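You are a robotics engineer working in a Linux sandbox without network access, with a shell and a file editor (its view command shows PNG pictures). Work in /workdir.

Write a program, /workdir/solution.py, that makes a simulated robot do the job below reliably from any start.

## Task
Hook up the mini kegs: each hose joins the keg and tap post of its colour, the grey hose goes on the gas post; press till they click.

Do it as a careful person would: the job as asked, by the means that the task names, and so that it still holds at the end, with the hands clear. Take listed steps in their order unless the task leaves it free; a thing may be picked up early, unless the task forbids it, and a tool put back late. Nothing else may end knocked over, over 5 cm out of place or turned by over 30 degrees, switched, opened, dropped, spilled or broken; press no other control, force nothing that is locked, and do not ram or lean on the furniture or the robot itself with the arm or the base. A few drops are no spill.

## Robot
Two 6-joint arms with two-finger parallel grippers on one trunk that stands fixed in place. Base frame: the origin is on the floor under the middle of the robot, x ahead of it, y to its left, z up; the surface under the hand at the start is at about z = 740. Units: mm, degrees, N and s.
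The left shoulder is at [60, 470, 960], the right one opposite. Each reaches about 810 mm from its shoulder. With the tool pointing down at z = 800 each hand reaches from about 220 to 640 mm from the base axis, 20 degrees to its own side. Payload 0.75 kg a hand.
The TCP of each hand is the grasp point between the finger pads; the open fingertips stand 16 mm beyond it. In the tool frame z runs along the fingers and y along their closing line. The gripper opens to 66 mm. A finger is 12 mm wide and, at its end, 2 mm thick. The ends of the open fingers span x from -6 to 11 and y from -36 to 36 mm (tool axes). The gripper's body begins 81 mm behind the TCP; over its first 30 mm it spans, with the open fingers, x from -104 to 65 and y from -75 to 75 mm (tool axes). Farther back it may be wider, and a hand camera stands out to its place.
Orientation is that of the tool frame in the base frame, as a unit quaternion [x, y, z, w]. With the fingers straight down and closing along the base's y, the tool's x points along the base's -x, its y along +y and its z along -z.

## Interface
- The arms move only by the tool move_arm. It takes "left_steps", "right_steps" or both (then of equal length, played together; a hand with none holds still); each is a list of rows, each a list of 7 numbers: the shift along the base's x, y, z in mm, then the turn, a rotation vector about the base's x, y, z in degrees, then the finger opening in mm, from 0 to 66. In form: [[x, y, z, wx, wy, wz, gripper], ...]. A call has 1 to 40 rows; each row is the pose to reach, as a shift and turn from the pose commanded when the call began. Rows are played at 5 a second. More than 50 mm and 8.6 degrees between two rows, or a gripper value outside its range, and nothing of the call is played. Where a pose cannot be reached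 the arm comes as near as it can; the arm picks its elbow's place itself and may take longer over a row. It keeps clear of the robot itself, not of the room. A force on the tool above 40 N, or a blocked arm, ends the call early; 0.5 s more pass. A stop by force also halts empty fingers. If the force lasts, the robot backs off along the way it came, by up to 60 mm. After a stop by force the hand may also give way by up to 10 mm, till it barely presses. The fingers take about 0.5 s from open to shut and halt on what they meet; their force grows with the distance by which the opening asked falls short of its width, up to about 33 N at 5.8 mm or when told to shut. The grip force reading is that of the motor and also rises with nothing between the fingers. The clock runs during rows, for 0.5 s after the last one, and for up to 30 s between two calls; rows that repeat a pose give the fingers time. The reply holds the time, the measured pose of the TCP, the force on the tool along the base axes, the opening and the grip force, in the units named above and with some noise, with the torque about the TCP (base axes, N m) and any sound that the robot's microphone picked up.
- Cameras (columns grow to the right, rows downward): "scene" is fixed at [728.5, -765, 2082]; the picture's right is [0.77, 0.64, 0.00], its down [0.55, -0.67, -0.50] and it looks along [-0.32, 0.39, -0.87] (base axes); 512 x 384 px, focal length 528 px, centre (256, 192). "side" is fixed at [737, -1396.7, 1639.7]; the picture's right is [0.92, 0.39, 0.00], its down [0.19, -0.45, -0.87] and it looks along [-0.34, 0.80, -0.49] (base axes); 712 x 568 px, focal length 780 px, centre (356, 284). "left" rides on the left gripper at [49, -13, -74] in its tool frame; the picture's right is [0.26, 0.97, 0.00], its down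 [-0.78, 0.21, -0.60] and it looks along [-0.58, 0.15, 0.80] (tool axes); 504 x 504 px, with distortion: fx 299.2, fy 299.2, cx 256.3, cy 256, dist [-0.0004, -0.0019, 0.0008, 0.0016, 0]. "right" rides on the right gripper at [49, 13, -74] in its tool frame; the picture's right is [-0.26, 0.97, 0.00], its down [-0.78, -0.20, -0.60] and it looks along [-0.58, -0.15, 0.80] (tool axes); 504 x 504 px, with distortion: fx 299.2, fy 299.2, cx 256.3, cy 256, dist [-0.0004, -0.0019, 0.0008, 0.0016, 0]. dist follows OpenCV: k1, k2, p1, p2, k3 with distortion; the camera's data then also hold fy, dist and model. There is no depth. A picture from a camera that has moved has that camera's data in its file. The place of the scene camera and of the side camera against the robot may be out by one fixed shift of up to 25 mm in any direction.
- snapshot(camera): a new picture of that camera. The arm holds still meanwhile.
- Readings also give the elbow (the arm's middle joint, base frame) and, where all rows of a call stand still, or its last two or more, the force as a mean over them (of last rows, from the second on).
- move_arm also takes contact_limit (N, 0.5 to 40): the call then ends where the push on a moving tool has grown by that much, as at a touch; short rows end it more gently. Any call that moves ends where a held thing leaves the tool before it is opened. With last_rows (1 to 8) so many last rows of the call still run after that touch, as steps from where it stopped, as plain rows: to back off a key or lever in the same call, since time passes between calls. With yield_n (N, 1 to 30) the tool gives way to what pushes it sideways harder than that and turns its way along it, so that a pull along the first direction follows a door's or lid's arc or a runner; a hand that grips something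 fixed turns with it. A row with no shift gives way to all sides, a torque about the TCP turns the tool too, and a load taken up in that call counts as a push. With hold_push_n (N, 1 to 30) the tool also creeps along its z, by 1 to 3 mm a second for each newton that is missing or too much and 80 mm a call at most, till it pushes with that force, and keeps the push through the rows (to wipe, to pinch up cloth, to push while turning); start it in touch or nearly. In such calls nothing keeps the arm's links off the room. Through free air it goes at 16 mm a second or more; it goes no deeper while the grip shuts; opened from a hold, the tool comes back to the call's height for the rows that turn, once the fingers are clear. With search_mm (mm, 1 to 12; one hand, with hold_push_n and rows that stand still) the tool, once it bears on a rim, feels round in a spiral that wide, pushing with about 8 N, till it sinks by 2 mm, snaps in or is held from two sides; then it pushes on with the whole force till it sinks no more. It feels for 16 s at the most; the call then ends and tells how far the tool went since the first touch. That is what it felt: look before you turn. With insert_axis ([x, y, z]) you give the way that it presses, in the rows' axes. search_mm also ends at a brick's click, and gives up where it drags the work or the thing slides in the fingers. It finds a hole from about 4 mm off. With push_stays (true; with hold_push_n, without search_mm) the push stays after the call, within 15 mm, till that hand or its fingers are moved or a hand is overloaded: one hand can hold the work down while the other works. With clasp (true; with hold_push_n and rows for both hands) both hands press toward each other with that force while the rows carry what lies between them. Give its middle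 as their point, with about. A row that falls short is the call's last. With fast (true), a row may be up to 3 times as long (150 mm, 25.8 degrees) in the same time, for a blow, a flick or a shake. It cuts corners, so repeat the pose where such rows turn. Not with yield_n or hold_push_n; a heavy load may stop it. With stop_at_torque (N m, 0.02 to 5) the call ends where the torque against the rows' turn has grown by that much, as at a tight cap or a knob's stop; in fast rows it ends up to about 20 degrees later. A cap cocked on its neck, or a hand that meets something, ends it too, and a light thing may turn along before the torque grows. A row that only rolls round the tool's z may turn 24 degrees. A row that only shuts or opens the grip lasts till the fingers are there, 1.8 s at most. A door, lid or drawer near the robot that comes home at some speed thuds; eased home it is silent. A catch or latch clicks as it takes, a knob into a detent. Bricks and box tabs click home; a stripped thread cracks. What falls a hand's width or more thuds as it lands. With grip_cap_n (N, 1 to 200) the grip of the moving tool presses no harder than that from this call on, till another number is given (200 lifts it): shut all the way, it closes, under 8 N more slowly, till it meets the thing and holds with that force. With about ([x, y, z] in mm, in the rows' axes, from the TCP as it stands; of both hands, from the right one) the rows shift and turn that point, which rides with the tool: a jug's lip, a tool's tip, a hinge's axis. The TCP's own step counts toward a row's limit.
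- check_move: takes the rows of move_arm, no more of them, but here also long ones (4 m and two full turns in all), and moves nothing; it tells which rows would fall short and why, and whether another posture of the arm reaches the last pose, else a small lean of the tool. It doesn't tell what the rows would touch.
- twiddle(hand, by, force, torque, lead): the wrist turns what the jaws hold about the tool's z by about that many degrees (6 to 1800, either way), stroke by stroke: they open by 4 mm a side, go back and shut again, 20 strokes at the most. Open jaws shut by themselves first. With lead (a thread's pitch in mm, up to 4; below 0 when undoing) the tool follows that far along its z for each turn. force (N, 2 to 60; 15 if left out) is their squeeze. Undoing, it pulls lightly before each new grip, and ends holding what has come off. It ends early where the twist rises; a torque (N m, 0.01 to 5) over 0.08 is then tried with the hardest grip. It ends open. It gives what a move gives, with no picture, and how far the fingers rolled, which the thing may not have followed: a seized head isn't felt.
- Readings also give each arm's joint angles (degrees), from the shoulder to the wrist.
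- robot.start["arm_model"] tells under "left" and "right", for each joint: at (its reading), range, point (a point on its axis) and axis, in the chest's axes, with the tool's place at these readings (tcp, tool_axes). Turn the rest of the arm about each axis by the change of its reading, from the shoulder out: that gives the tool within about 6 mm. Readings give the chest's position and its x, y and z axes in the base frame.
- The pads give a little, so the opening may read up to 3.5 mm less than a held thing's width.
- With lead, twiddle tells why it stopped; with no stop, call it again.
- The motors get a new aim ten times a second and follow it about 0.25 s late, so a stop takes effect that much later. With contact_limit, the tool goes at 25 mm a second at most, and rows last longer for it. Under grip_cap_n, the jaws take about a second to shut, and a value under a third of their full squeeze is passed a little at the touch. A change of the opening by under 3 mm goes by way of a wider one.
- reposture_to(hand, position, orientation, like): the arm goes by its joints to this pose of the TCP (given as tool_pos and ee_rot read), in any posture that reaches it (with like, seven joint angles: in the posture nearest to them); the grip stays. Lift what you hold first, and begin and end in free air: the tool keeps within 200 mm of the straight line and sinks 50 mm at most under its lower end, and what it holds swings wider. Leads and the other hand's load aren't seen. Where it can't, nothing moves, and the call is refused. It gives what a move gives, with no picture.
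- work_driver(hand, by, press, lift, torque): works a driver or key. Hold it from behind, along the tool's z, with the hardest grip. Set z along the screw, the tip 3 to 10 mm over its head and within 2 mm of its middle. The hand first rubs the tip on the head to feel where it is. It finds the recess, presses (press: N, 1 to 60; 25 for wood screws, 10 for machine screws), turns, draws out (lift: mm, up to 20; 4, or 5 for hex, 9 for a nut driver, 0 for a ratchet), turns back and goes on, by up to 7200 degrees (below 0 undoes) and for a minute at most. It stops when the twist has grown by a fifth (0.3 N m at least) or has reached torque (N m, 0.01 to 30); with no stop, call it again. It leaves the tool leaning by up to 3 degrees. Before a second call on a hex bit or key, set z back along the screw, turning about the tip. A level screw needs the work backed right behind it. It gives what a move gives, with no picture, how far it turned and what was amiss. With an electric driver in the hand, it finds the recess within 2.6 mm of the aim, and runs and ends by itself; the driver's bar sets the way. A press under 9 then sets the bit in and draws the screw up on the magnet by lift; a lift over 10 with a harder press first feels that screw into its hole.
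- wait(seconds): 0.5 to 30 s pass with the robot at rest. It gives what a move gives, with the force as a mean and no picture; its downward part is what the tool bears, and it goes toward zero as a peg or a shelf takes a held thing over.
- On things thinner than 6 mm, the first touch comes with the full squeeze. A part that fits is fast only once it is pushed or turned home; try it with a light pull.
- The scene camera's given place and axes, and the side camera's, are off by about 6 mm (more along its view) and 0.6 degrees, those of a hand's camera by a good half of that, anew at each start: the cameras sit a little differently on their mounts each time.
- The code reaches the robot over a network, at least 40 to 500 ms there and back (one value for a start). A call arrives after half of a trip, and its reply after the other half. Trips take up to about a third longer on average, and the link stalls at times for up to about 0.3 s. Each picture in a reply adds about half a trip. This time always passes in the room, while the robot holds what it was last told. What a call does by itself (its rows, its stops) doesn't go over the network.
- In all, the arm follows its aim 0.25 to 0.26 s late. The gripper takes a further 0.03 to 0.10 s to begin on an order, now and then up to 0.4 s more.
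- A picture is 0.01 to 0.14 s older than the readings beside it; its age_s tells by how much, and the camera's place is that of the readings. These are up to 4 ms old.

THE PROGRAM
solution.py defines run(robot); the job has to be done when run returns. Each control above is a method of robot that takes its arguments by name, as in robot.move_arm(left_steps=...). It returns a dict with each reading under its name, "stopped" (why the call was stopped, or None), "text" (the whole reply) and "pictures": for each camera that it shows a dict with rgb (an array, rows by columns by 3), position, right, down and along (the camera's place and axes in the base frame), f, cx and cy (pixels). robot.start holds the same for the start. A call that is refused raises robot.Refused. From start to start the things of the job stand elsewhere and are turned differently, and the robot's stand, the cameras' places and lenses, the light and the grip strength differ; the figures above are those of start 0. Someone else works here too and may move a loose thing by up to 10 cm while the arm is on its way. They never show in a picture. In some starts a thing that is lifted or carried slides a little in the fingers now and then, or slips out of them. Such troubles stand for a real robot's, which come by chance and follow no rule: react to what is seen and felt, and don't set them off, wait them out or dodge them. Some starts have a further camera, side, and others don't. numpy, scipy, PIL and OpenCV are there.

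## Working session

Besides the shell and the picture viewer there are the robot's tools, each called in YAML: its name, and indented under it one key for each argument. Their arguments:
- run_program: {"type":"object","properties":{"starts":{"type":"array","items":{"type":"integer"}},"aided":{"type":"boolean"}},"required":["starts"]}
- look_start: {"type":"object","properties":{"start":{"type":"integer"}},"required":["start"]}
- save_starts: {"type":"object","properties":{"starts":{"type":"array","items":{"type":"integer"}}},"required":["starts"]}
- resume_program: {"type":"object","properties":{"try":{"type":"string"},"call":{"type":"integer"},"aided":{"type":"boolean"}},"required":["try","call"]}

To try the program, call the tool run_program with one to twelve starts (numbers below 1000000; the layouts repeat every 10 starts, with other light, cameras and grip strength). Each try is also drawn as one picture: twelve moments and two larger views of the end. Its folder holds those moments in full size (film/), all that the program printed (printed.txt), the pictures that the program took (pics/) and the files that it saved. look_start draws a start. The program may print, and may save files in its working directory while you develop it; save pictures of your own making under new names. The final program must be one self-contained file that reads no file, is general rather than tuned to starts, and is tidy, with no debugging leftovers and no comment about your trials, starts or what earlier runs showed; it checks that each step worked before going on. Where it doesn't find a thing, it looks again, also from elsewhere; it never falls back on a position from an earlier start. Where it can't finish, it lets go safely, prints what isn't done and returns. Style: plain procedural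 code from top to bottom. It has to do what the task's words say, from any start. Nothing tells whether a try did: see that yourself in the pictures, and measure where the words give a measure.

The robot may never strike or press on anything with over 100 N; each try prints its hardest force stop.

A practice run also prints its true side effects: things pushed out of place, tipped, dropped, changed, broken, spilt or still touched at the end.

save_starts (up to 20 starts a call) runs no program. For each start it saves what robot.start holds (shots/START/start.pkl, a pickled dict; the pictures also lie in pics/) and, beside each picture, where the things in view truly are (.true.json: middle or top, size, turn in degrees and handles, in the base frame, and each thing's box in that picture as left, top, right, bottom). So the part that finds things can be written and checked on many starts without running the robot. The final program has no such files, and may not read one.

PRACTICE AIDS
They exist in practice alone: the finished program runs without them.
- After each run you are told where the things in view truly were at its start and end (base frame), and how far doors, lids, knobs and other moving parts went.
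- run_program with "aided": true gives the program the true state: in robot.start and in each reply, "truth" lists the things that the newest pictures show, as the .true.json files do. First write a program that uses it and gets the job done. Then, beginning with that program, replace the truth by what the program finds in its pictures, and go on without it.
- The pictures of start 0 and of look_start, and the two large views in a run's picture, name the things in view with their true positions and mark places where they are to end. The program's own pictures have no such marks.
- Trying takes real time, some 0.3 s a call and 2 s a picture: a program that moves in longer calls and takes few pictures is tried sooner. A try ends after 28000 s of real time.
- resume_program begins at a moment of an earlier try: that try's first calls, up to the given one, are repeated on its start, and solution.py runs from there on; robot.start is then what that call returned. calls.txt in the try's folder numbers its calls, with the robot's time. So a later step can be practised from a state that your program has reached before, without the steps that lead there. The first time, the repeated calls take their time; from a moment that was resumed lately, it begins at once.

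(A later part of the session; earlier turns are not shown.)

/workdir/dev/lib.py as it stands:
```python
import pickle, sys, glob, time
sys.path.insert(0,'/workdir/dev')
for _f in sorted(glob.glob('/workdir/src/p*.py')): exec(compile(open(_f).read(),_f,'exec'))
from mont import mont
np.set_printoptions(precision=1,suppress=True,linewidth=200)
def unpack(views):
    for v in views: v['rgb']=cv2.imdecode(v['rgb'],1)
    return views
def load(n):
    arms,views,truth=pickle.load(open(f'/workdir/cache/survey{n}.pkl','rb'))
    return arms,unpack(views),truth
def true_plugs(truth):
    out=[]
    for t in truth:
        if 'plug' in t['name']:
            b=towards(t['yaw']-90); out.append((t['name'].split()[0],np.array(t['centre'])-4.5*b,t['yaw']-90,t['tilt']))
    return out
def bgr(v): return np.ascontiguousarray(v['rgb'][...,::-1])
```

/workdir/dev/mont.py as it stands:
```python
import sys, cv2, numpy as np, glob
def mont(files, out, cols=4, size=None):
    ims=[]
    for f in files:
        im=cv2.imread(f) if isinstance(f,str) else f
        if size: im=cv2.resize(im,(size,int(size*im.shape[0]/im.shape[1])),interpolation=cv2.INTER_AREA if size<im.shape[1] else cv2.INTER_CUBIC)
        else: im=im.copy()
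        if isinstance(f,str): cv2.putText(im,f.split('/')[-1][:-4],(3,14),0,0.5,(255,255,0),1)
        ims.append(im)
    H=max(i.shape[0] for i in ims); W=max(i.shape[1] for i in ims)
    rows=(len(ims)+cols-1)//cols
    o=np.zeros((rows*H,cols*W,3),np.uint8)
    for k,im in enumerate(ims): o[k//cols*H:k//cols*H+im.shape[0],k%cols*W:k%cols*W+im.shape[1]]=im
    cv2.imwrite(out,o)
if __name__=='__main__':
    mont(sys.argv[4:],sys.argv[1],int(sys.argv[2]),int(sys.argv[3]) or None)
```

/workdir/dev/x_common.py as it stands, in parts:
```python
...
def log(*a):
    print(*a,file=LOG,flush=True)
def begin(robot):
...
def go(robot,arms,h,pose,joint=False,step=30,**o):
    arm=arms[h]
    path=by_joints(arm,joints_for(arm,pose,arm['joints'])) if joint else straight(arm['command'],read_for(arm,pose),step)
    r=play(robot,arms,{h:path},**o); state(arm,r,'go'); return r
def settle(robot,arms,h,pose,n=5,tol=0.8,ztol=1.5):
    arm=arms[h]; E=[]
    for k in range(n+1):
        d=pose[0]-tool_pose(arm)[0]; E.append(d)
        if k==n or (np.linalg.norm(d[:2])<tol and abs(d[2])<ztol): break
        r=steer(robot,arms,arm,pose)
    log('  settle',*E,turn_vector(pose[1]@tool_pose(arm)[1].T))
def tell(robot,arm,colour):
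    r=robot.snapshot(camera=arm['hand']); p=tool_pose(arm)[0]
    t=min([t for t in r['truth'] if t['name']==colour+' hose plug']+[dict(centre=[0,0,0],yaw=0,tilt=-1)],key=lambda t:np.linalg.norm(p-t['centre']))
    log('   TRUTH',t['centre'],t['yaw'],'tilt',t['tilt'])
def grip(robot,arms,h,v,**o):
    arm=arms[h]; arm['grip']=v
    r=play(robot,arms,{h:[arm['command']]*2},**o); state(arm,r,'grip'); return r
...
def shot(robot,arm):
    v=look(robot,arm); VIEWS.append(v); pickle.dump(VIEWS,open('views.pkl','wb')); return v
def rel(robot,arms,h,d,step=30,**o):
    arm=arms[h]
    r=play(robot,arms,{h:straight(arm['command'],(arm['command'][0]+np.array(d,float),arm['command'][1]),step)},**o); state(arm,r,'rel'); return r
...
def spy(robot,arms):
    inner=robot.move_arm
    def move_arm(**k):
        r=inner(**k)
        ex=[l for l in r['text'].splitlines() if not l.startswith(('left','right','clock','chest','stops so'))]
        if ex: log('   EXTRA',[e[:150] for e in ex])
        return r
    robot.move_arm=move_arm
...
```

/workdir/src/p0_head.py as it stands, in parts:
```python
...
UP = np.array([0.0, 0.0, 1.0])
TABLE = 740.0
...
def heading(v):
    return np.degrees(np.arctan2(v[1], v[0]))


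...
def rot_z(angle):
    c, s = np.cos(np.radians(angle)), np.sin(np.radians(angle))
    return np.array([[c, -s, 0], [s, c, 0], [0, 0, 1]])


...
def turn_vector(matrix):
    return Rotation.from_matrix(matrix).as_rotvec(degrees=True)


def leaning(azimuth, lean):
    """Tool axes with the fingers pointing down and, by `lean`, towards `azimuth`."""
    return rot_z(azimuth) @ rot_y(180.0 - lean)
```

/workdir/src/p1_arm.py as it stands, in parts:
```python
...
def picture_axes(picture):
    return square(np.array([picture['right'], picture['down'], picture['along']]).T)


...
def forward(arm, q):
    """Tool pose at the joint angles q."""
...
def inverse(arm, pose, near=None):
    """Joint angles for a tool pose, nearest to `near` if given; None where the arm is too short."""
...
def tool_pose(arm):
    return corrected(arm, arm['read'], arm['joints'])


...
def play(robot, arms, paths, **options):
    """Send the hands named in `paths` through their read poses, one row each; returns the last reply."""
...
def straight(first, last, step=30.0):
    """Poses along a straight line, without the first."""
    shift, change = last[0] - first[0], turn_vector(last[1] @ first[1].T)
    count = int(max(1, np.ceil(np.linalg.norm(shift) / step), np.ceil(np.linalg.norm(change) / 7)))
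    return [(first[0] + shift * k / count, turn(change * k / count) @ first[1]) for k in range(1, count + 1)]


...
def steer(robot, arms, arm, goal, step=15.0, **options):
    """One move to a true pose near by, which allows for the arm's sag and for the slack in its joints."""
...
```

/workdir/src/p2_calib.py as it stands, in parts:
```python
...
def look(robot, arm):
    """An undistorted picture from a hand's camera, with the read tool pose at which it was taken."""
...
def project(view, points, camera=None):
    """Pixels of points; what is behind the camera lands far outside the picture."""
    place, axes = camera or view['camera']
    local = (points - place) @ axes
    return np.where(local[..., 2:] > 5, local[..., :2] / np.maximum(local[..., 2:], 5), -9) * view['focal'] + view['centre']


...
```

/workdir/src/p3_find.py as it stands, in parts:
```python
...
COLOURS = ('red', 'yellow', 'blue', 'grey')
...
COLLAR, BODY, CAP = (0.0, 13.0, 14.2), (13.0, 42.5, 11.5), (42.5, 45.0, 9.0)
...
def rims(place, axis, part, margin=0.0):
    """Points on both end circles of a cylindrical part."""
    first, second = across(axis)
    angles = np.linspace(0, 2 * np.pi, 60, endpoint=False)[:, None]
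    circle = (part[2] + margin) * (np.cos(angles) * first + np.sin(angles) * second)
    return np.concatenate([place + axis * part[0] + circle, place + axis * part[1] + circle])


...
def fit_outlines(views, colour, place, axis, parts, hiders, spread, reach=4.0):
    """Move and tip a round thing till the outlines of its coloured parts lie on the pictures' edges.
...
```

View /workdir/v/a.png

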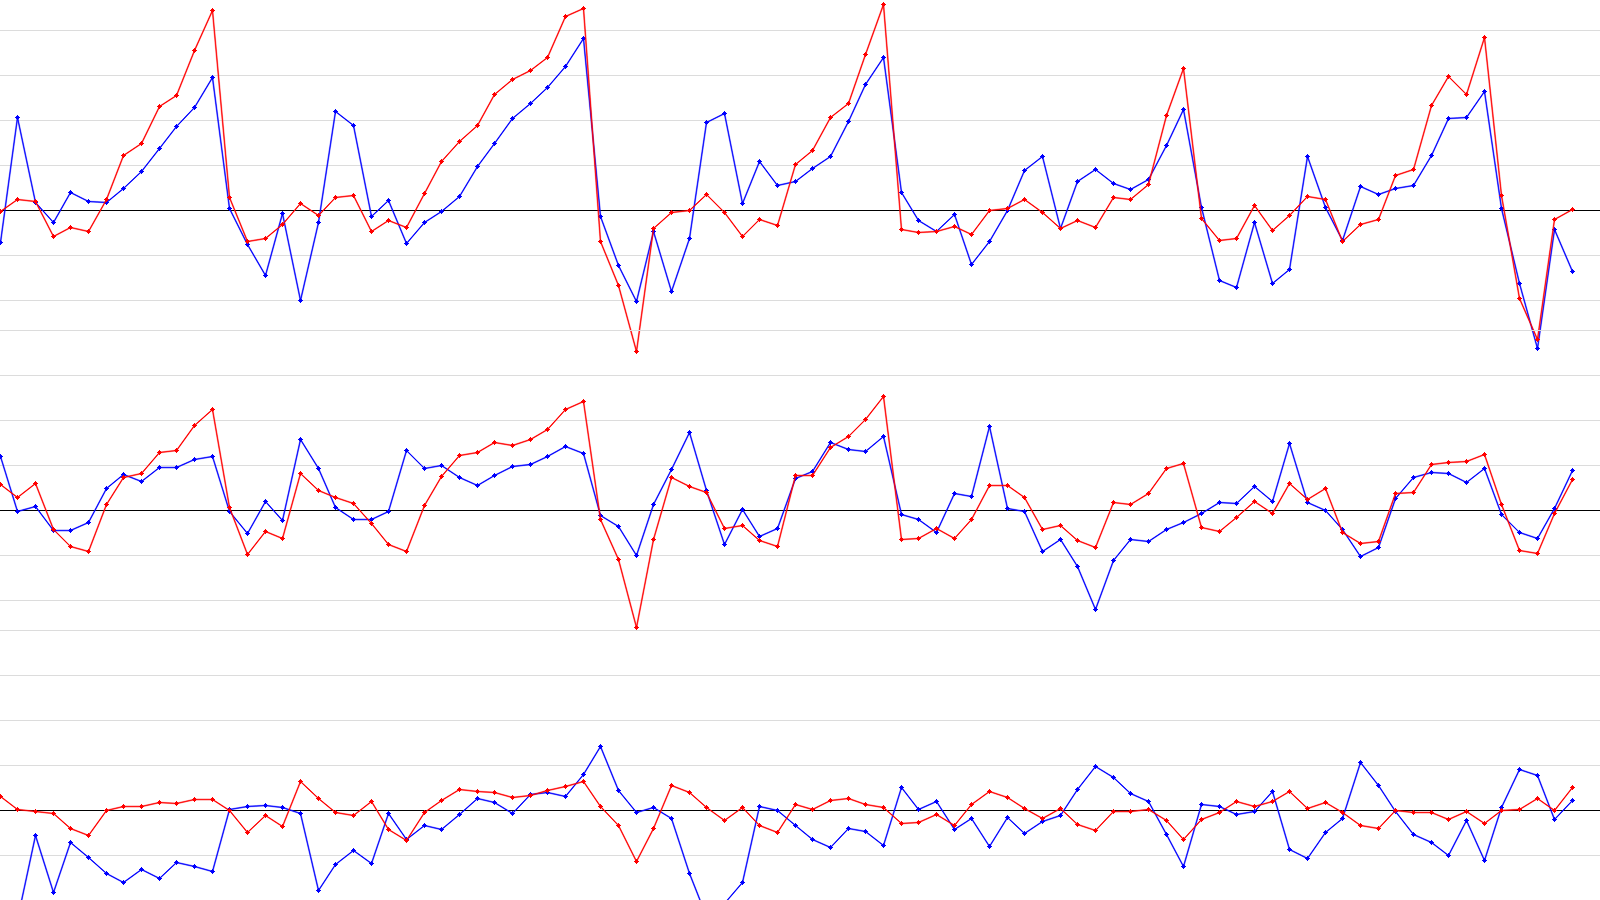

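```bash
cd /workdir; cat >> src/p1_arm.py <<'E'


def deflection(arm, point, force):
    """How far beyond their places the joints must be commanded to exert a force at a point of the tool."""
    place, axes = forward(arm, arm['joints'])
    local = axes.T @ (point - tool_pose(arm)[0])
    moved = [forward(arm, arm['joints'] + change) for change in np.eye(6) * np.degrees(1e-4)]
    levers = np.array([p + r @ local - place - axes @ local for p, r in moved]) * 10
    return levers @ force / STIFFNESS
E
sed -i 's/^SLACK = .*/&\nSTIFFNESS = np.array([5.0, 5.0, 5.5, 1.5, 1.5, 1.5])  # N m per degree/' src/p1_arm.py
cat > dev/x1.py <<'E'
PAD=np.array([3.,0,10])
def brief(arm,r,tag,P,R):
    p,Q=tool_pose(arm)
    log('  ',tag,'dp',R.T@(p-P)*0+rot_z(-heading(R[:,2]*[1,1,0]-1e-6*R[:,0]))@(p-P),'rot',rot_z(-heading(R[:,2]*[1,1,0]-1e-6*R[:,0]))@turn_vector(Q@R.T),'F',rot_z(-heading(R[:,2]*[1,1,0]-1e-6*R[:,0]))@arm['force'],r.get('heard'))
def do(robot,arms,h,pl,post,flip,az1,lean,hgt):
    arm=arms[h]; c=pl['colour']; log('=====',h,c,lean,hgt)
    arm['grip']=45
    R=leaning(pl['barb']+flip,lean); T=pl['place']*[1,1,0]+(TABLE+hgt)*UP-R@PAD
    go(robot,arms,h,(T+220*UP,R),True); go(robot,arms,h,(T+45*UP,R)); v=look(robot,arm)
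    tr=min([t for t in robot.snapshot(camera=h)['truth'] if t['name']==c+' hose plug'],key=lambda t:np.linalg.norm(T-t['centre']))
    place,axis,q=fit_outlines([v],c,pl['place'],UP,[CAP,COLLAR],lambda p,a,part:[rims(p,a,BODY,.7)] if part is COLLAR else [],(8,8,.5,1),6)
    log('refit',place-pl['place'],q)
    R=leaning(tr['yaw']-90+flip,lean); T=place*[1,1,0]+(TABLE+hgt)*UP-R@PAD
    settle(robot,arms,h,(T+30*UP,R),2,2,4)
    settle(robot,arms,h,(T,R),4,1.5,1); 
    r=grip(robot,arms,h,0); held=tool_pose(arm); held=held[1].T@(place*[1,1,0]+TABLE*UP-held[0])
    rel(robot,arms,h,[0,0,100])
    R=leaning(az1,lean)
    S=post-R@held; P=S+25*UP
    go(robot,arms,h,(P+[-110,0,20],R))
    go(robot,arms,h,(P+[0,0,20],R)); settle(robot,arms,h,(P,R)); shot(robot,arm); tell(robot,arm,c)
    r=steer(robot,arms,arm,(S+12*UP,R),5); brief(arm,r,'in',S,R)
    base=inverse(arm,(arm['command'][0]-(tool_pose(arm)[0]-S)*[0,0,1],arm['command'][1]),arm['joints'])
    mouth=post+10*UP
    for F in [(0,0,0),(0,0,6),(0,0,12),(0,0,18),(0,0,23),(0,0,27),(0,0,31),(6,0,31),(-6,0,31),(0,6,31),(0,-6,31),(0,0,35),(6,0,35),(-6,0,35)]:
        r=play(robot,arms,{h:straight(arm['command'],forward(arm,base+deflection(arm,mouth,rot_z(az1)@np.array(F)*[1,1,-1])),8)}); brief(arm,r,F,S,R)
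        if r.get('heard') or r['stopped']: break
    shot(robot,arm); tell(robot,arm,c)
    r=play(robot,arms,{h:straight(arm['command'],forward(arm,base),12)}); brief(arm,r,'relax',S,R)
    r=play(robot,arms,{h:straight(arm['command'],forward(arm,base+deflection(arm,mouth,UP*8)),12)}); brief(arm,r,'pull',S,R)
    tell(robot,arm,c)
    r=play(robot,arms,{h:straight(arm['command'],forward(arm,base),12)})
    grip(robot,arms,h,45)
    rel(robot,arms,h,-R[:,2]*70); shot(robot,arm); tell(robot,arm,c)
def run(robot):
    arms,posts,plugs=begin(robot); spy(robot,arms)
    get=lambda c,f: f([p for p in plugs if p['colour']==c],key=lambda p:p['place'][1])
    p=get('red',max); do(robot,arms,'left',p,posts['keg','red'],0,-47,45,25)
    p=get('yellow',max); do(robot,arms,'left',p,posts['keg','yellow'],0,-45,30,25)
    p=get('blue',max); do(robot,arms,'left',p,posts['keg','blue'],0,-30,15,23)
    go(robot,arms,'left',(np.array([330,330,1050.]),leaning(0,0)),True)
    p=get('red',min); do(robot,arms,'right',p,posts['tap','red'],180,40,20,23)
    p=get('yellow',min); do(robot,arms,'right',p,posts['tap','yellow'],180,0,0,22)
E
cat src/p0_head.py src/p1_arm.py src/p2_calib.py src/p3_find.py dev/x_common.py dev/x1.py > solution.py
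```

```text
(no output)
```

run_program:
  starts: [5]
  aided: true

```text
start 5: the program ran to its end; ended at 203 s after 167 calls; force stops 0; side effects: none; picture: runs/013_start5/film.png
truly, at the start (base frame, mm): yellow hose middle [280.0, -115.0, 749.0]; yellow hose plug middle [311.0, 178.0, 762.0], turned 25.0 degrees; yellow hose plug middle [304.0, -378.0, 762.0], turned -109.0 degrees; red hose middle [395.0, -34.0, 751.0]; red hose plug middle [371.0, 247.0, 762.0], turned 90.0 degrees; red hose plug middle [408.0, -287.0, 762.0], turned -42.0 degrees; blue hose middle [455.0, 59.0, 753.0]; blue hose plug middle [358.0, 290.0, 762.0], turned 101.0 degrees; blue hose plug middle [450.0, -248.0, 762.0], turned 178.0 degrees; grey gas hose middle [519.0, -472.0, 801.0]; grey hose plug middle [425.0, -394.0, 762.0], turned 100.0 degrees
truly, at the end (base frame, mm): yellow hose middle [463.0, -126.0, 863.0]; yellow hose plug middle [538.0, 86.0, 941.0], turned 43.0 degrees; yellow hose plug middle [530.0, -310.0, 845.0], turned -90.0 degrees; red hose middle [454.0, -91.0, 825.0]; red hose plug middle [538.0, -43.0, 941.0], turned 41.0 degrees; red hose plug middle [531.0, -173.0, 845.0], turned -49.0 degrees; blue hose middle [482.0, 20.0, 827.0]; blue hose plug middle [539.0, 218.0, 941.0], turned 60.0 degrees; blue hose plug middle [450.0, -248.0, 762.0], turned 178.0 degrees; grey gas hose middle [519.0, -472.0, 801.0]; grey hose plug middle [425.0, -394.0, 762.0], turned 100.0 degrees
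```

```bash
cd /workdir/runs/013_start5; grep -v "^go\|^rel\|^grip\|settle" dbg.txt | cut -c1-150
```

```text
===== left red 45 25
refit [ 1.3 -0.7  0.1] 0.9841269841269841
   TRUTH [538.0, -41.0, 971.0] 41.0 tilt 0
   in dp [ 1.4 -0.8 20.3] rot [-0.1 -0.6 -0.1] F [1.1 0.1 2.1] None
   (0, 0, 0) dp [ 1.5 -2.   6.9] rot [-0.2 -1.2  0.1] F [ 1.  -0.4  6.2] None
   (0, 0, 6) dp [ 1.6 -1.9  4.1] rot [-0.3 -1.4 -0. ] F [ 6.5  0.5 13.6] None
   (0, 0, 12) dp [ 1.3 -1.9  3.7] rot [-0.4 -1.3  0. ] F [-1.8 -0.2 13.6] None
   (0, 0, 18) dp [ 0.5 -1.9  0.5] rot [-0.3 -1.   0.1] F [12.3  1.6 21.5] None
   EXTRA ['heard: snap']
   (0, 0, 23) dp [-1.2 -2.  -5. ] rot [-0.5  0.2  0.2] F [-3.9  1.6 19.6] snap
   TRUTH [538.0, -43.0, 941.0] 41.0 tilt 1
   relax dp [-0.8 -1.9 -5.2] rot [-0.5 -0.2  0.3] F [-12.8  -0.2  -0.2] None
   pull dp [-0.8 -2.  -5.1] rot [-0.5 -0.2  0.3] F [-11.7  -1.1  -6. ] None
   TRUTH [538.0, -43.0, 941.0] 41.0 tilt 1
   TRUTH [538.0, -43.0, 941.0] 41.0 tilt 1
===== left yellow 30 25
refit [-1.  -0.4 -0.2] 0.975
   TRUTH [541.0, 86.0, 967.0] 43.0 tilt 0
   in dp [ 1.2  0.5 16.3] rot [ 0.  -0.6  0.1] F [1.3 0.4 8.2] None
   (0, 0, 0) dp [ 2.9 -1.6  8.8] rot [ 0.1 -1.6  0.1] F [-3.1 -0.4 12.1] None
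   (0, 0, 6) dp [ 2.8 -1.8  6.7] rot [ 0.1 -1.4 -0. ] F [-0.3  0.  14.2] None
   (0, 0, 12) dp [ 2.5 -1.9  6.2] rot [ 0.2 -1.5  0.1] F [-4.4 -0.3 15.7] None
   EXTRA ['heard: snap']
   (0, 0, 18) dp [-0.3 -2.  -3.9] rot [ 0.1 -0.2  0.3] F [ 0.4 -1.3 20.1] snap
   TRUTH [538.0, 87.0, 940.0] 43.0 tilt 0
   relax dp [-0.3 -2.1 -4.1] rot [ 0.1 -0.2  0.2] F [3.  0.2 8.6] None
   pull dp [-0.3 -2.1 -4. ] rot [ 0.1 -0.2  0.2] F [-11.1  -1.1  -4.3] None
   TRUTH [538.0, 87.0, 940.0] 43.0 tilt 0
   TRUTH [538.0, 86.0, 941.0] 43.0 tilt 0
===== left blue 15 23
refit [ 1.9  6.  -0.1] 0.9746835443037974
   TRUTH [540.0, 218.0, 966.0] 60.0 tilt 1
   in dp [-1.   0.6 13.8] rot [-0.3 -0.5  0.4] F [5.9 0.8 3.9] None
   (0, 0, 0) dp [-0.2  0.8  6.4] rot [-0.4 -1.1  0.4] F [1.3 0.7 8.7] None
   (0, 0, 6) dp [-0.2  0.6  5.7] rot [-0.5 -1.1  0.4] F [-3.5  0.7 10.8] None
   (0, 0, 12) dp [-0.4  0.8  4.4] rot [-0.3 -0.9  0.5] F [ 2.5  0.5 17.7] None
   EXTRA ['heard: snap']
   (0, 0, 18) dp [-0.8  0.8 -0.8] rot [-0.4 -0.4  0.6] F [ 6.9  0.7 17.3] snap
   TRUTH [539.0, 218.0, 941.0] 61.0 tilt 1
   relax dp [-0.6  0.5 -0.9] rot [-0.2 -0.3  0.6] F [ 1.1 -0.1  2.5] None
   pull dp [-0.6  0.5 -0.8] rot [-0.3 -0.4  0.5] F [ 5.8  0.7 -2.1] None
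   TRUTH [539.0, 218.0, 941.0] 61.0 tilt 1
   TRUTH [539.0, 218.0, 941.0] 60.0 tilt 1
===== right red 20 23
refit [ 1.4  2.  -0. ] 0.9125
   TRUTH [533.0, -172.0, 871.0] -49.0 tilt 1
   in dp [ 0.8 -1.4 17.4] rot [-0.4 -0.3  0.3] F [ 0.2 -0.2  2.4] None
   (0, 0, 0) dp [2.2 0.3 8.3] rot [-0.4 -0.9  0.1] F [-2.6  1.1 11. ] None
   (0, 0, 6) dp [2.6 0.2 7.7] rot [-0.4 -1.1  0. ] F [-6.2  1.3 15.4] None
   (0, 0, 12) dp [2.6 0.5 7.5] rot [-0.5 -1.   0. ] F [-7.4  0.5 18.7] None
   EXTRA ['heard: snap']
   (0, 0, 18) dp [ 0.5  0.2 -1.1] rot [-0.3 -0.3 -0.3] F [ 2.6 -0.5 19.6] snap
   TRUTH [531.0, -173.0, 844.0] -49.0 tilt 0
   relax dp [ 0.3  0.3 -2.3] rot [-0.3 -0.  -0.3] F [-5.9  1.2 -0.4] None
   pull dp [ 0.2  0.3 -2.3] rot [-0.4  0.  -0.3] F [-5.7 -0.4 -5.4] None
   TRUTH [531.0, -173.0, 845.0] -49.0 tilt 0
   TRUTH [531.0, -173.0, 845.0] -49.0 tilt 0
===== right yellow 0 22
refit [ 2.5  1.7 -0.1] 0.8717948717948718
   TRUTH [527.0, -311.0, 870.0] -90.0 tilt 0
   in dp [ 1.2  0.4 15.2] rot [-0.  -0.6 -0. ] F [2.6 0.7 2.8] None
   (0, 0, 0) dp [2.8 0.7 7. ] rot [ 0.  -1.1 -0.3] F [-1.3 -1.  10.9] None
   (0, 0, 6) dp [2.9 1.  5.3] rot [ 0.  -1.1  0.1] F [-3.6 -1.5 16.1] None
   EXTRA ['heard: snap']
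   (0, 0, 12) dp [2.2 1.1 0.4] rot [ 0.  -0.8  0. ] F [ 1.4  0.7 17.3] snap
   TRUTH [530.0, -310.0, 845.0] -90.0 tilt 0
   relax dp [2.1 1.3 0.6] rot [ 0.  -0.8  0. ] F [-6.9 -2.9  3.8] None
   pull dp [2.  1.3 0.7] rot [-0.2 -0.6 -0. ] F [-5.6 -1.7 -4.3] None
   TRUTH [530.0, -310.0, 845.0] -90.0 tilt 0
   TRUTH [530.0, -310.0, 845.0] -90.0 tilt 0
```

```bash
cd /workdir; cat > dev/t8.py <<'E'
exec(open('/workdir/dev/lib.py').read())
res=pickle.load(open('/workdir/cache/found.pkl','rb'))
def circ(im,v,c,r,z,col=(0,255,0)):
    a=np.linspace(0,2*np.pi,60); P=np.c_[c[0]+r*np.cos(a),c[1]+r*np.sin(a),np.full(60,z)]
    px=project(v,P)
    if px.min()>-1500: cv2.polylines(im,[((px+.5)*2).astype(np.int32)],True,col,1,cv2.LINE_AA)
def box(im,v,lo,hi,col=(255,255,0)):
    C=np.array([[x,y,z] for x in (lo[0],hi[0]) for y in (lo[1],hi[1]) for z in (lo[2],hi[2])])
    for i in range(8):
        for b in (1,2,4):
            if not i&b:
                px=project(v,np.linspace(C[i],C[i|b],40)); px=px[px.min(1)>-1500]
                if len(px)>1: cv2.polylines(im,[((px+.5)*2).astype(np.int32)],False,col,1,cv2.LINE_AA)
ims=[]
for n,ks in ((0,(1,8,2)),(4,(1,8,19))):
    arms,views,truth=load(n); posts=res[n][1]
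    for k in ks:
        v=views[k]; im=cv2.resize(bgr(v),None,fx=2,fy=2)
        for c in COLOURS[:3]:
            p=posts['keg',c]
            for r,z in ((56,745),(56,850),(33,885),(33,906)): circ(im,v,p,r,z)
        g,r=posts['tap','grey'],posts['tap','red']
        box(im,v,(g[0]-25,g[1]-42,740),(g[0]+25,r[1]+42,810))
        b=g+[47,-116,0]
        for r,z in ((35,760),(35,860),(15,900),(15,945)): circ(im,v,b,r,z,(0,0,255))
        ims.append(im)
mont(ims,'v/a.png',3,660)
import json
st=pickle.load(open('shots/0/start.pkl','rb'))
def ray(c,u,v):
    p=st['pictures'][c]; return np.array(p['position']),picture_axes(p)@[(u-p['cx'])/p['f'],(v-p['cy'])/p['f'],1]
for z in (820,850,880,910):
    print(z,[ (lambda o,d:o+d*(z-o[2])/d[2])(*ray('side',u,v))[:2] for u,v in ((243,428),(457,168),(30,367),(238,455))])
print(st['arm_model']['left']['point'][:2],st['arm_model']['left']['range'])
E
python3 dev/t8.py
```

```text
820 [array([ 188.5, -562.2]), array([177.5, 691.3]), array([-249.9, -563.7]), array([ 213.6, -620.9])]
850 [array([ 208.6, -592.7]), array([198. , 614.9]), array([-213.7, -594.2]), array([ 232.7, -649.3])]
880 [array([ 228.6, -623.3]), array([218.5, 538.5]), array([-177.6, -624.7]), array([ 251.9, -677.7])]
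910 [array([ 248.7, -653.8]), array([238.9, 462.1]), array([-141.5, -655.2]), array([ 271. , -706.1])]
[[60.0, 470.0, -48.1], [60.0, 470.0, 0.0]] [[-175.0, 175.0], [-104.0, 70.0], [0.0, 0.0], [2.0, 178.0], [-175.0, 175.0], [-105.0, 126.0], [-175.0, 175.0]]
```

View /workdir/v/a.png

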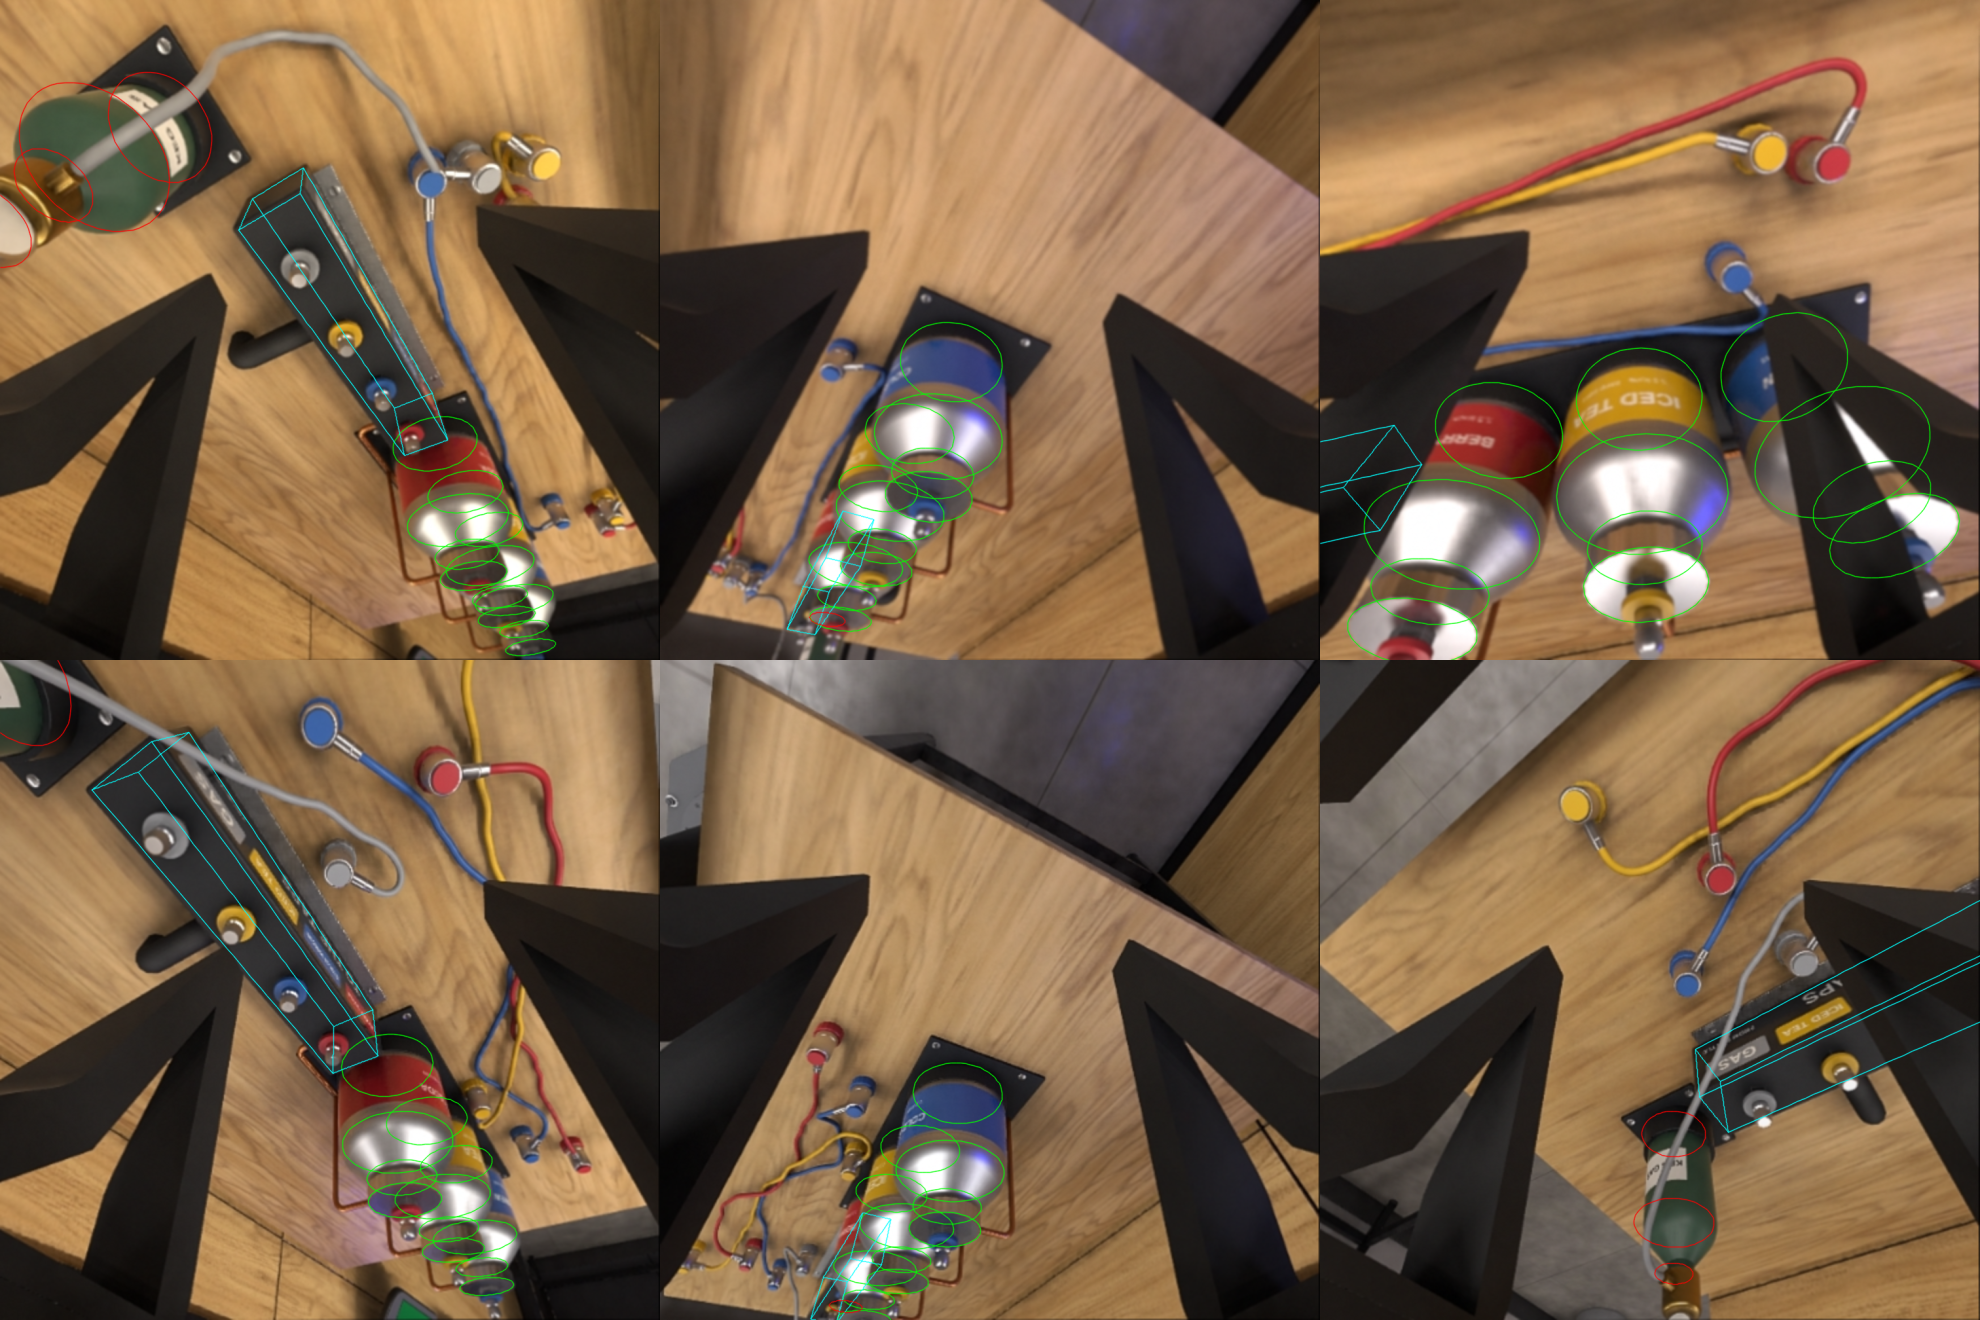

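```bash
cd /workdir; ls; ls src dev cache runs; cat src/p0_head.py src/p1_arm.py
```

```text
cache
dev
pics
runs
shots
solution.py
src
start0
v
cache:
found.pkl
survey0.pkl
survey1.pkl
survey2.pkl
survey3.pkl
survey4.pkl
survey5.pkl
survey6.pkl
survey7.pkl
survey8.pkl
survey9.pkl

dev:
ba.py
ba2.py
base.py
e1.py
e2.py
e3.py
fit.py
fit2.py
geo.py
jf.py
lib.py
mont.py
prof.py
t1.py
t2.py
t3.py
t4.py
t5.py
t6.py
t7.py
t8.py
x1.py
x_common.py
x_survey.py

runs:
002_start1
003_start17
003_start3
003_start5
004_start3
005_start5
006_start1
006_start5
007_start0
007_start1
007_start2
007_start3
007_start4
007_start5
007_start6
007_start7
007_start8
007_start9
009_start5
010_start5
011_start5
011_start8
012_start5
013_start5

src:
p0_head.py
p1_arm.py
p2_calib.py
p3_find.py
"""Hook up the mini kegs: press each hose's plugs onto the posts of its colour.

Units are mm, degrees and N. A pose is a pair (position, rotation matrix) in the base frame.
"Read" poses are what the motors report; "true" poses are corrected by the calibration.
"""
import cv2
import numpy as np
from scipy.spatial.transform import Rotation

HANDS = ('left', 'right')
UP = np.array([0.0, 0.0, 1.0])
TABLE = 740.0


# ---------------------------------------------------------------- geometry

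def unit(v):
    return v / np.linalg.norm(v, axis=-1, keepdims=True)


def wrap(angle):
    return (angle + 180.0) % 360.0 - 180.0


def ramp(value, low, high):
    return np.clip((value - low) / (high - low), 0, 1)


def heading(v):
    return np.degrees(np.arctan2(v[1], v[0]))


def towards(angle):
    return np.array([np.cos(np.radians(angle)), np.sin(np.radians(angle)), 0.0])


def angle_between(a, b):
    return np.degrees(np.arccos(np.clip(unit(a) @ unit(b), -1, 1)))


def rot_z(angle):
    c, s = np.cos(np.radians(angle)), np.sin(np.radians(angle))
    return np.array([[c, -s, 0], [s, c, 0], [0, 0, 1]])


def rot_y(angle):
    c, s = np.cos(np.radians(angle)), np.sin(np.radians(angle))
    return np.array([[c, 0, s], [0, 1, 0], [-s, 0, c]])


def turn(vector):
    return cv2.Rodrigues(np.radians(np.asarray(vector, float)))[0]


def turn_vector(matrix):
    return Rotation.from_matrix(matrix).as_rotvec(degrees=True)


def leaning(azimuth, lean):
    """Tool axes with the fingers pointing down and, by `lean`, towards `azimuth`."""
    return rot_z(azimuth) @ rot_y(180.0 - lean)


# ---------------------------------------------------------------- the arms

JOINTS = [0, 1, 3, 4, 5, 6]
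# How far each joint's command runs ahead before friction lets the joint follow.
SLACK = np.array([0.12, 0.7, 0.22, 0.2, 0.15, 0.1])
STIFFNESS = np.array([5.0, 5.0, 5.5, 1.5, 1.5, 1.5])  # N m per degree


def make_arm(start, hand):
    """Link lengths, camera mount and running state of one arm."""
    model = start['arm_model'][hand]
    points, joints = np.array(model['point']), np.array(model['at'])[JOINTS]
    sign = np.sign(model['axis'][0][2])
    upper = points[3] - points[1]
    arm = dict(hand=hand, sign=sign, shoulder=points[1] + start['chest position'],
               upper=np.linalg.norm(upper), fore=np.linalg.norm(points[5] - points[3]),
               tool=np.linalg.norm(model['tcp'] - points[5]),
               crank=np.degrees(np.arctan2(upper @ towards(sign * joints[0]), upper[2])) - joints[1],
               limits=np.array(model['range'])[JOINTS], error=np.zeros(12), slack=np.zeros(6), grip=66.0)
    take_readings(arm, start)
    arm['command'] = arm['read']
    picture, axes = start['pictures'][hand], np.array(model['tool_axes']).T
    arm['mount'] = (axes.T @ (picture['position'] - arm['read'][0]), square(axes.T @ picture_axes(picture)))
    return arm


def square(matrix):
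    u, _, v = np.linalg.svd(matrix)
    return u @ v


def picture_axes(picture):
    return square(np.array([picture['right'], picture['down'], picture['along']]).T)


def take_readings(arm, reply):
    hand = arm['hand']
    arm['read'] = (np.array(reply[hand + '_tool_pos'], float), Rotation.from_quat(reply[hand + '_ee_rot']).as_matrix())
    arm['joints'] = np.array(reply[hand + '_joint angles'])[JOINTS]
    arm['force'] = np.array(reply[hand + '_contact_force'], float)
    arm['opening'] = reply[hand + '_opening']


def forward(arm, q):
    """Tool pose at the joint angles q."""
    sign = arm['sign']
    base = rot_z(sign * q[0])
    fore = base @ rot_y(q[1] + q[2])
    axes = fore @ rot_z(sign * q[3]) @ rot_y(q[4]) @ rot_z(sign * q[5])
    elbow = arm['shoulder'] + arm['upper'] * (base @ rot_y(q[1] + arm['crank']))[:, 2]
    return elbow + arm['fore'] * fore[:, 2] + arm['tool'] * axes[:, 2], axes


def inverse(arm, pose, near=None):
    """Joint angles for a tool pose, nearest to `near` if given; None where the arm is too short."""
    sign, upper, fore = arm['sign'], arm['upper'], arm['fore']
    wrist = pose[0] - arm['tool'] * pose[1][:, 2] - arm['shoulder']
    span = np.linalg.norm(wrist)
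    if not 100 < span < upper + fore - 1:
        return None
    elbow = np.degrees(np.arccos((span ** 2 - upper ** 2 - fore ** 2) / (2 * upper * fore)))
    rise = np.degrees(np.arctan2(np.hypot(*wrist[:2]), wrist[2])
                      - np.arccos((span ** 2 + upper ** 2 - fore ** 2) / (2 * span * upper)))
    rest = (rot_z(heading(wrist)) @ rot_y(rise + elbow)).T @ pose[1]
    roll, pitch = heading(rest[:, 2]), np.degrees(np.arccos(np.clip(rest[2, 2], -1, 1)))
    spin = heading([-rest[2, 0], rest[2, 1]])
    if abs(wrap(roll - (0 if near is None else sign * near[3]))) > 90:
        roll, pitch, spin = wrap(roll + 180), -pitch, wrap(spin + 180)
    return np.array([sign * heading(wrist), rise - arm['crank'], elbow + arm['crank'], sign * roll, pitch, sign * spin])


def corrected(arm, pose, q, error=None):
    """The true tool pose that belongs to a read pose taken at about the joint angles q."""
    error = arm['error'] if error is None else error
    (p0, r0), (p1, r1) = forward(arm, q), forward(arm, q + error[:6])
    change = r1 @ r0.T
    return p1 + change @ (pose[0] - p0), change @ pose[1]


def tool_pose(arm):
    return corrected(arm, arm['read'], arm['joints'])


def joints_for(arm, pose, near=None):
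    """Joint readings that bring the tool truly to a pose, or None if it is not well within reach."""
    q = inverse(arm, pose, None if near is None else near + arm['error'][:6])
    if q is None:
        return None
    q = q - arm['error'][:6]
    inside = np.all(q > arm['limits'][:, 0] + 4) and np.all(q < arm['limits'][:, 1] - 4)
    return q if inside and q[2] > arm['crank'] + 16 else None


def rows_through(arm, poses, grip):
    here = arm['command']
    return [[*map(float, p - here[0]), *map(float, turn_vector(r @ here[1].T)), float(grip)] for p, r in poses]


def play(robot, arms, paths, **options):
    """Send the hands named in `paths` through their read poses, one row each; returns the last reply."""
    count = max(len(path) for path in paths.values())
    paths = {hand: path + path[-1:] * (count - len(path)) for hand, path in paths.items()}
    for first in range(0, count, 20):
        parts = {hand: path[first:first + 20] for hand, path in paths.items()}
        steps = {hand + '_steps': rows_through(arms[hand], part, arms[hand]['grip']) for hand, part in parts.items()}
        reply = robot.move_arm(**steps, **options)
        for arm in arms.values():
            take_readings(arm, reply)
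        for hand, part in parts.items():
            arm = arms[hand]
            last = [q for pose in [arm['command'], *part][-5:] if (q := inverse(arm, pose, arm['joints'])) is not None]
            for change in np.diff(last, axis=0) if last else ():
                arm['slack'] = np.clip(arm['slack'] + change, -SLACK, SLACK)
            arm['command'] = arm['read'] if reply['stopped'] else part[-1]
        if reply['stopped']:
            break
    return reply


def straight(first, last, step=30.0):
    """Poses along a straight line, without the first."""
    shift, change = last[0] - first[0], turn_vector(last[1] @ first[1].T)
    count = int(max(1, np.ceil(np.linalg.norm(shift) / step), np.ceil(np.linalg.norm(change) / 7)))
    return [(first[0] + shift * k / count, turn(change * k / count) @ first[1]) for k in range(1, count + 1)]


def by_joints(arm, goal, step=35.0):
    """Read poses that take the arm to the joint angles `goal`, each joint at an even pace."""
    first = inverse(arm, arm['command'], arm['joints'])
    first = arm['joints'] if first is None or np.abs(first - arm['joints']).max() > 15 else first
    knots = [arm['command']] + [forward(arm, q) for q in np.linspace(first, goal, 101)[1:]]
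    cost = np.cumsum([max(np.linalg.norm(b[0] - a[0]) / step, np.linalg.norm(turn_vector(b[1] @ a[1].T)) / 6)
                      for a, b in zip(knots, knots[1:])])
    count = int(np.ceil(cost[-1] + 1e-6))
    path = [arm['command']]
    for k in range(1, count + 1):
        path += straight(path[-1], knots[1 + min(99, np.searchsorted(cost, cost[-1] * k / count))], 45.0)
    return path[1:] + path[-1:]



def steer(robot, arms, arm, goal, step=15.0, **options):
    """One move to a true pose near by, which allows for the arm's sag and for the slack in its joints."""
    wanted, now, aim = (inverse(arm, pose, arm['joints']) for pose in (goal, arm['read'], arm['command']))
    wanted = wanted - arm['error'][:6]
    now, aim = (arm['joints'] if q is None else q for q in (now, aim))
    change = wanted - now
    take_up = (np.sign(change) * SLACK - arm['slack']) * ramp(np.abs(change), 0.03, 0.15)
    return play(robot, arms, {arm['hand']: straight(arm['command'], forward(arm, aim + change + take_up), step)}, **options)


def deflection(arm, point, force):
    """How far beyond their places the joints must be commanded to exert a force at a point of the tool."""
    place, axes = forward(arm, arm['joints'])
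    local = axes.T @ (point - tool_pose(arm)[0])
    moved = [forward(arm, arm['joints'] + change) for change in np.eye(6) * np.degrees(1e-4)]
    levers = np.array([p + r @ local - place - axes @ local for p, r in moved]) * 10
    return levers @ force / STIFFNESS
```

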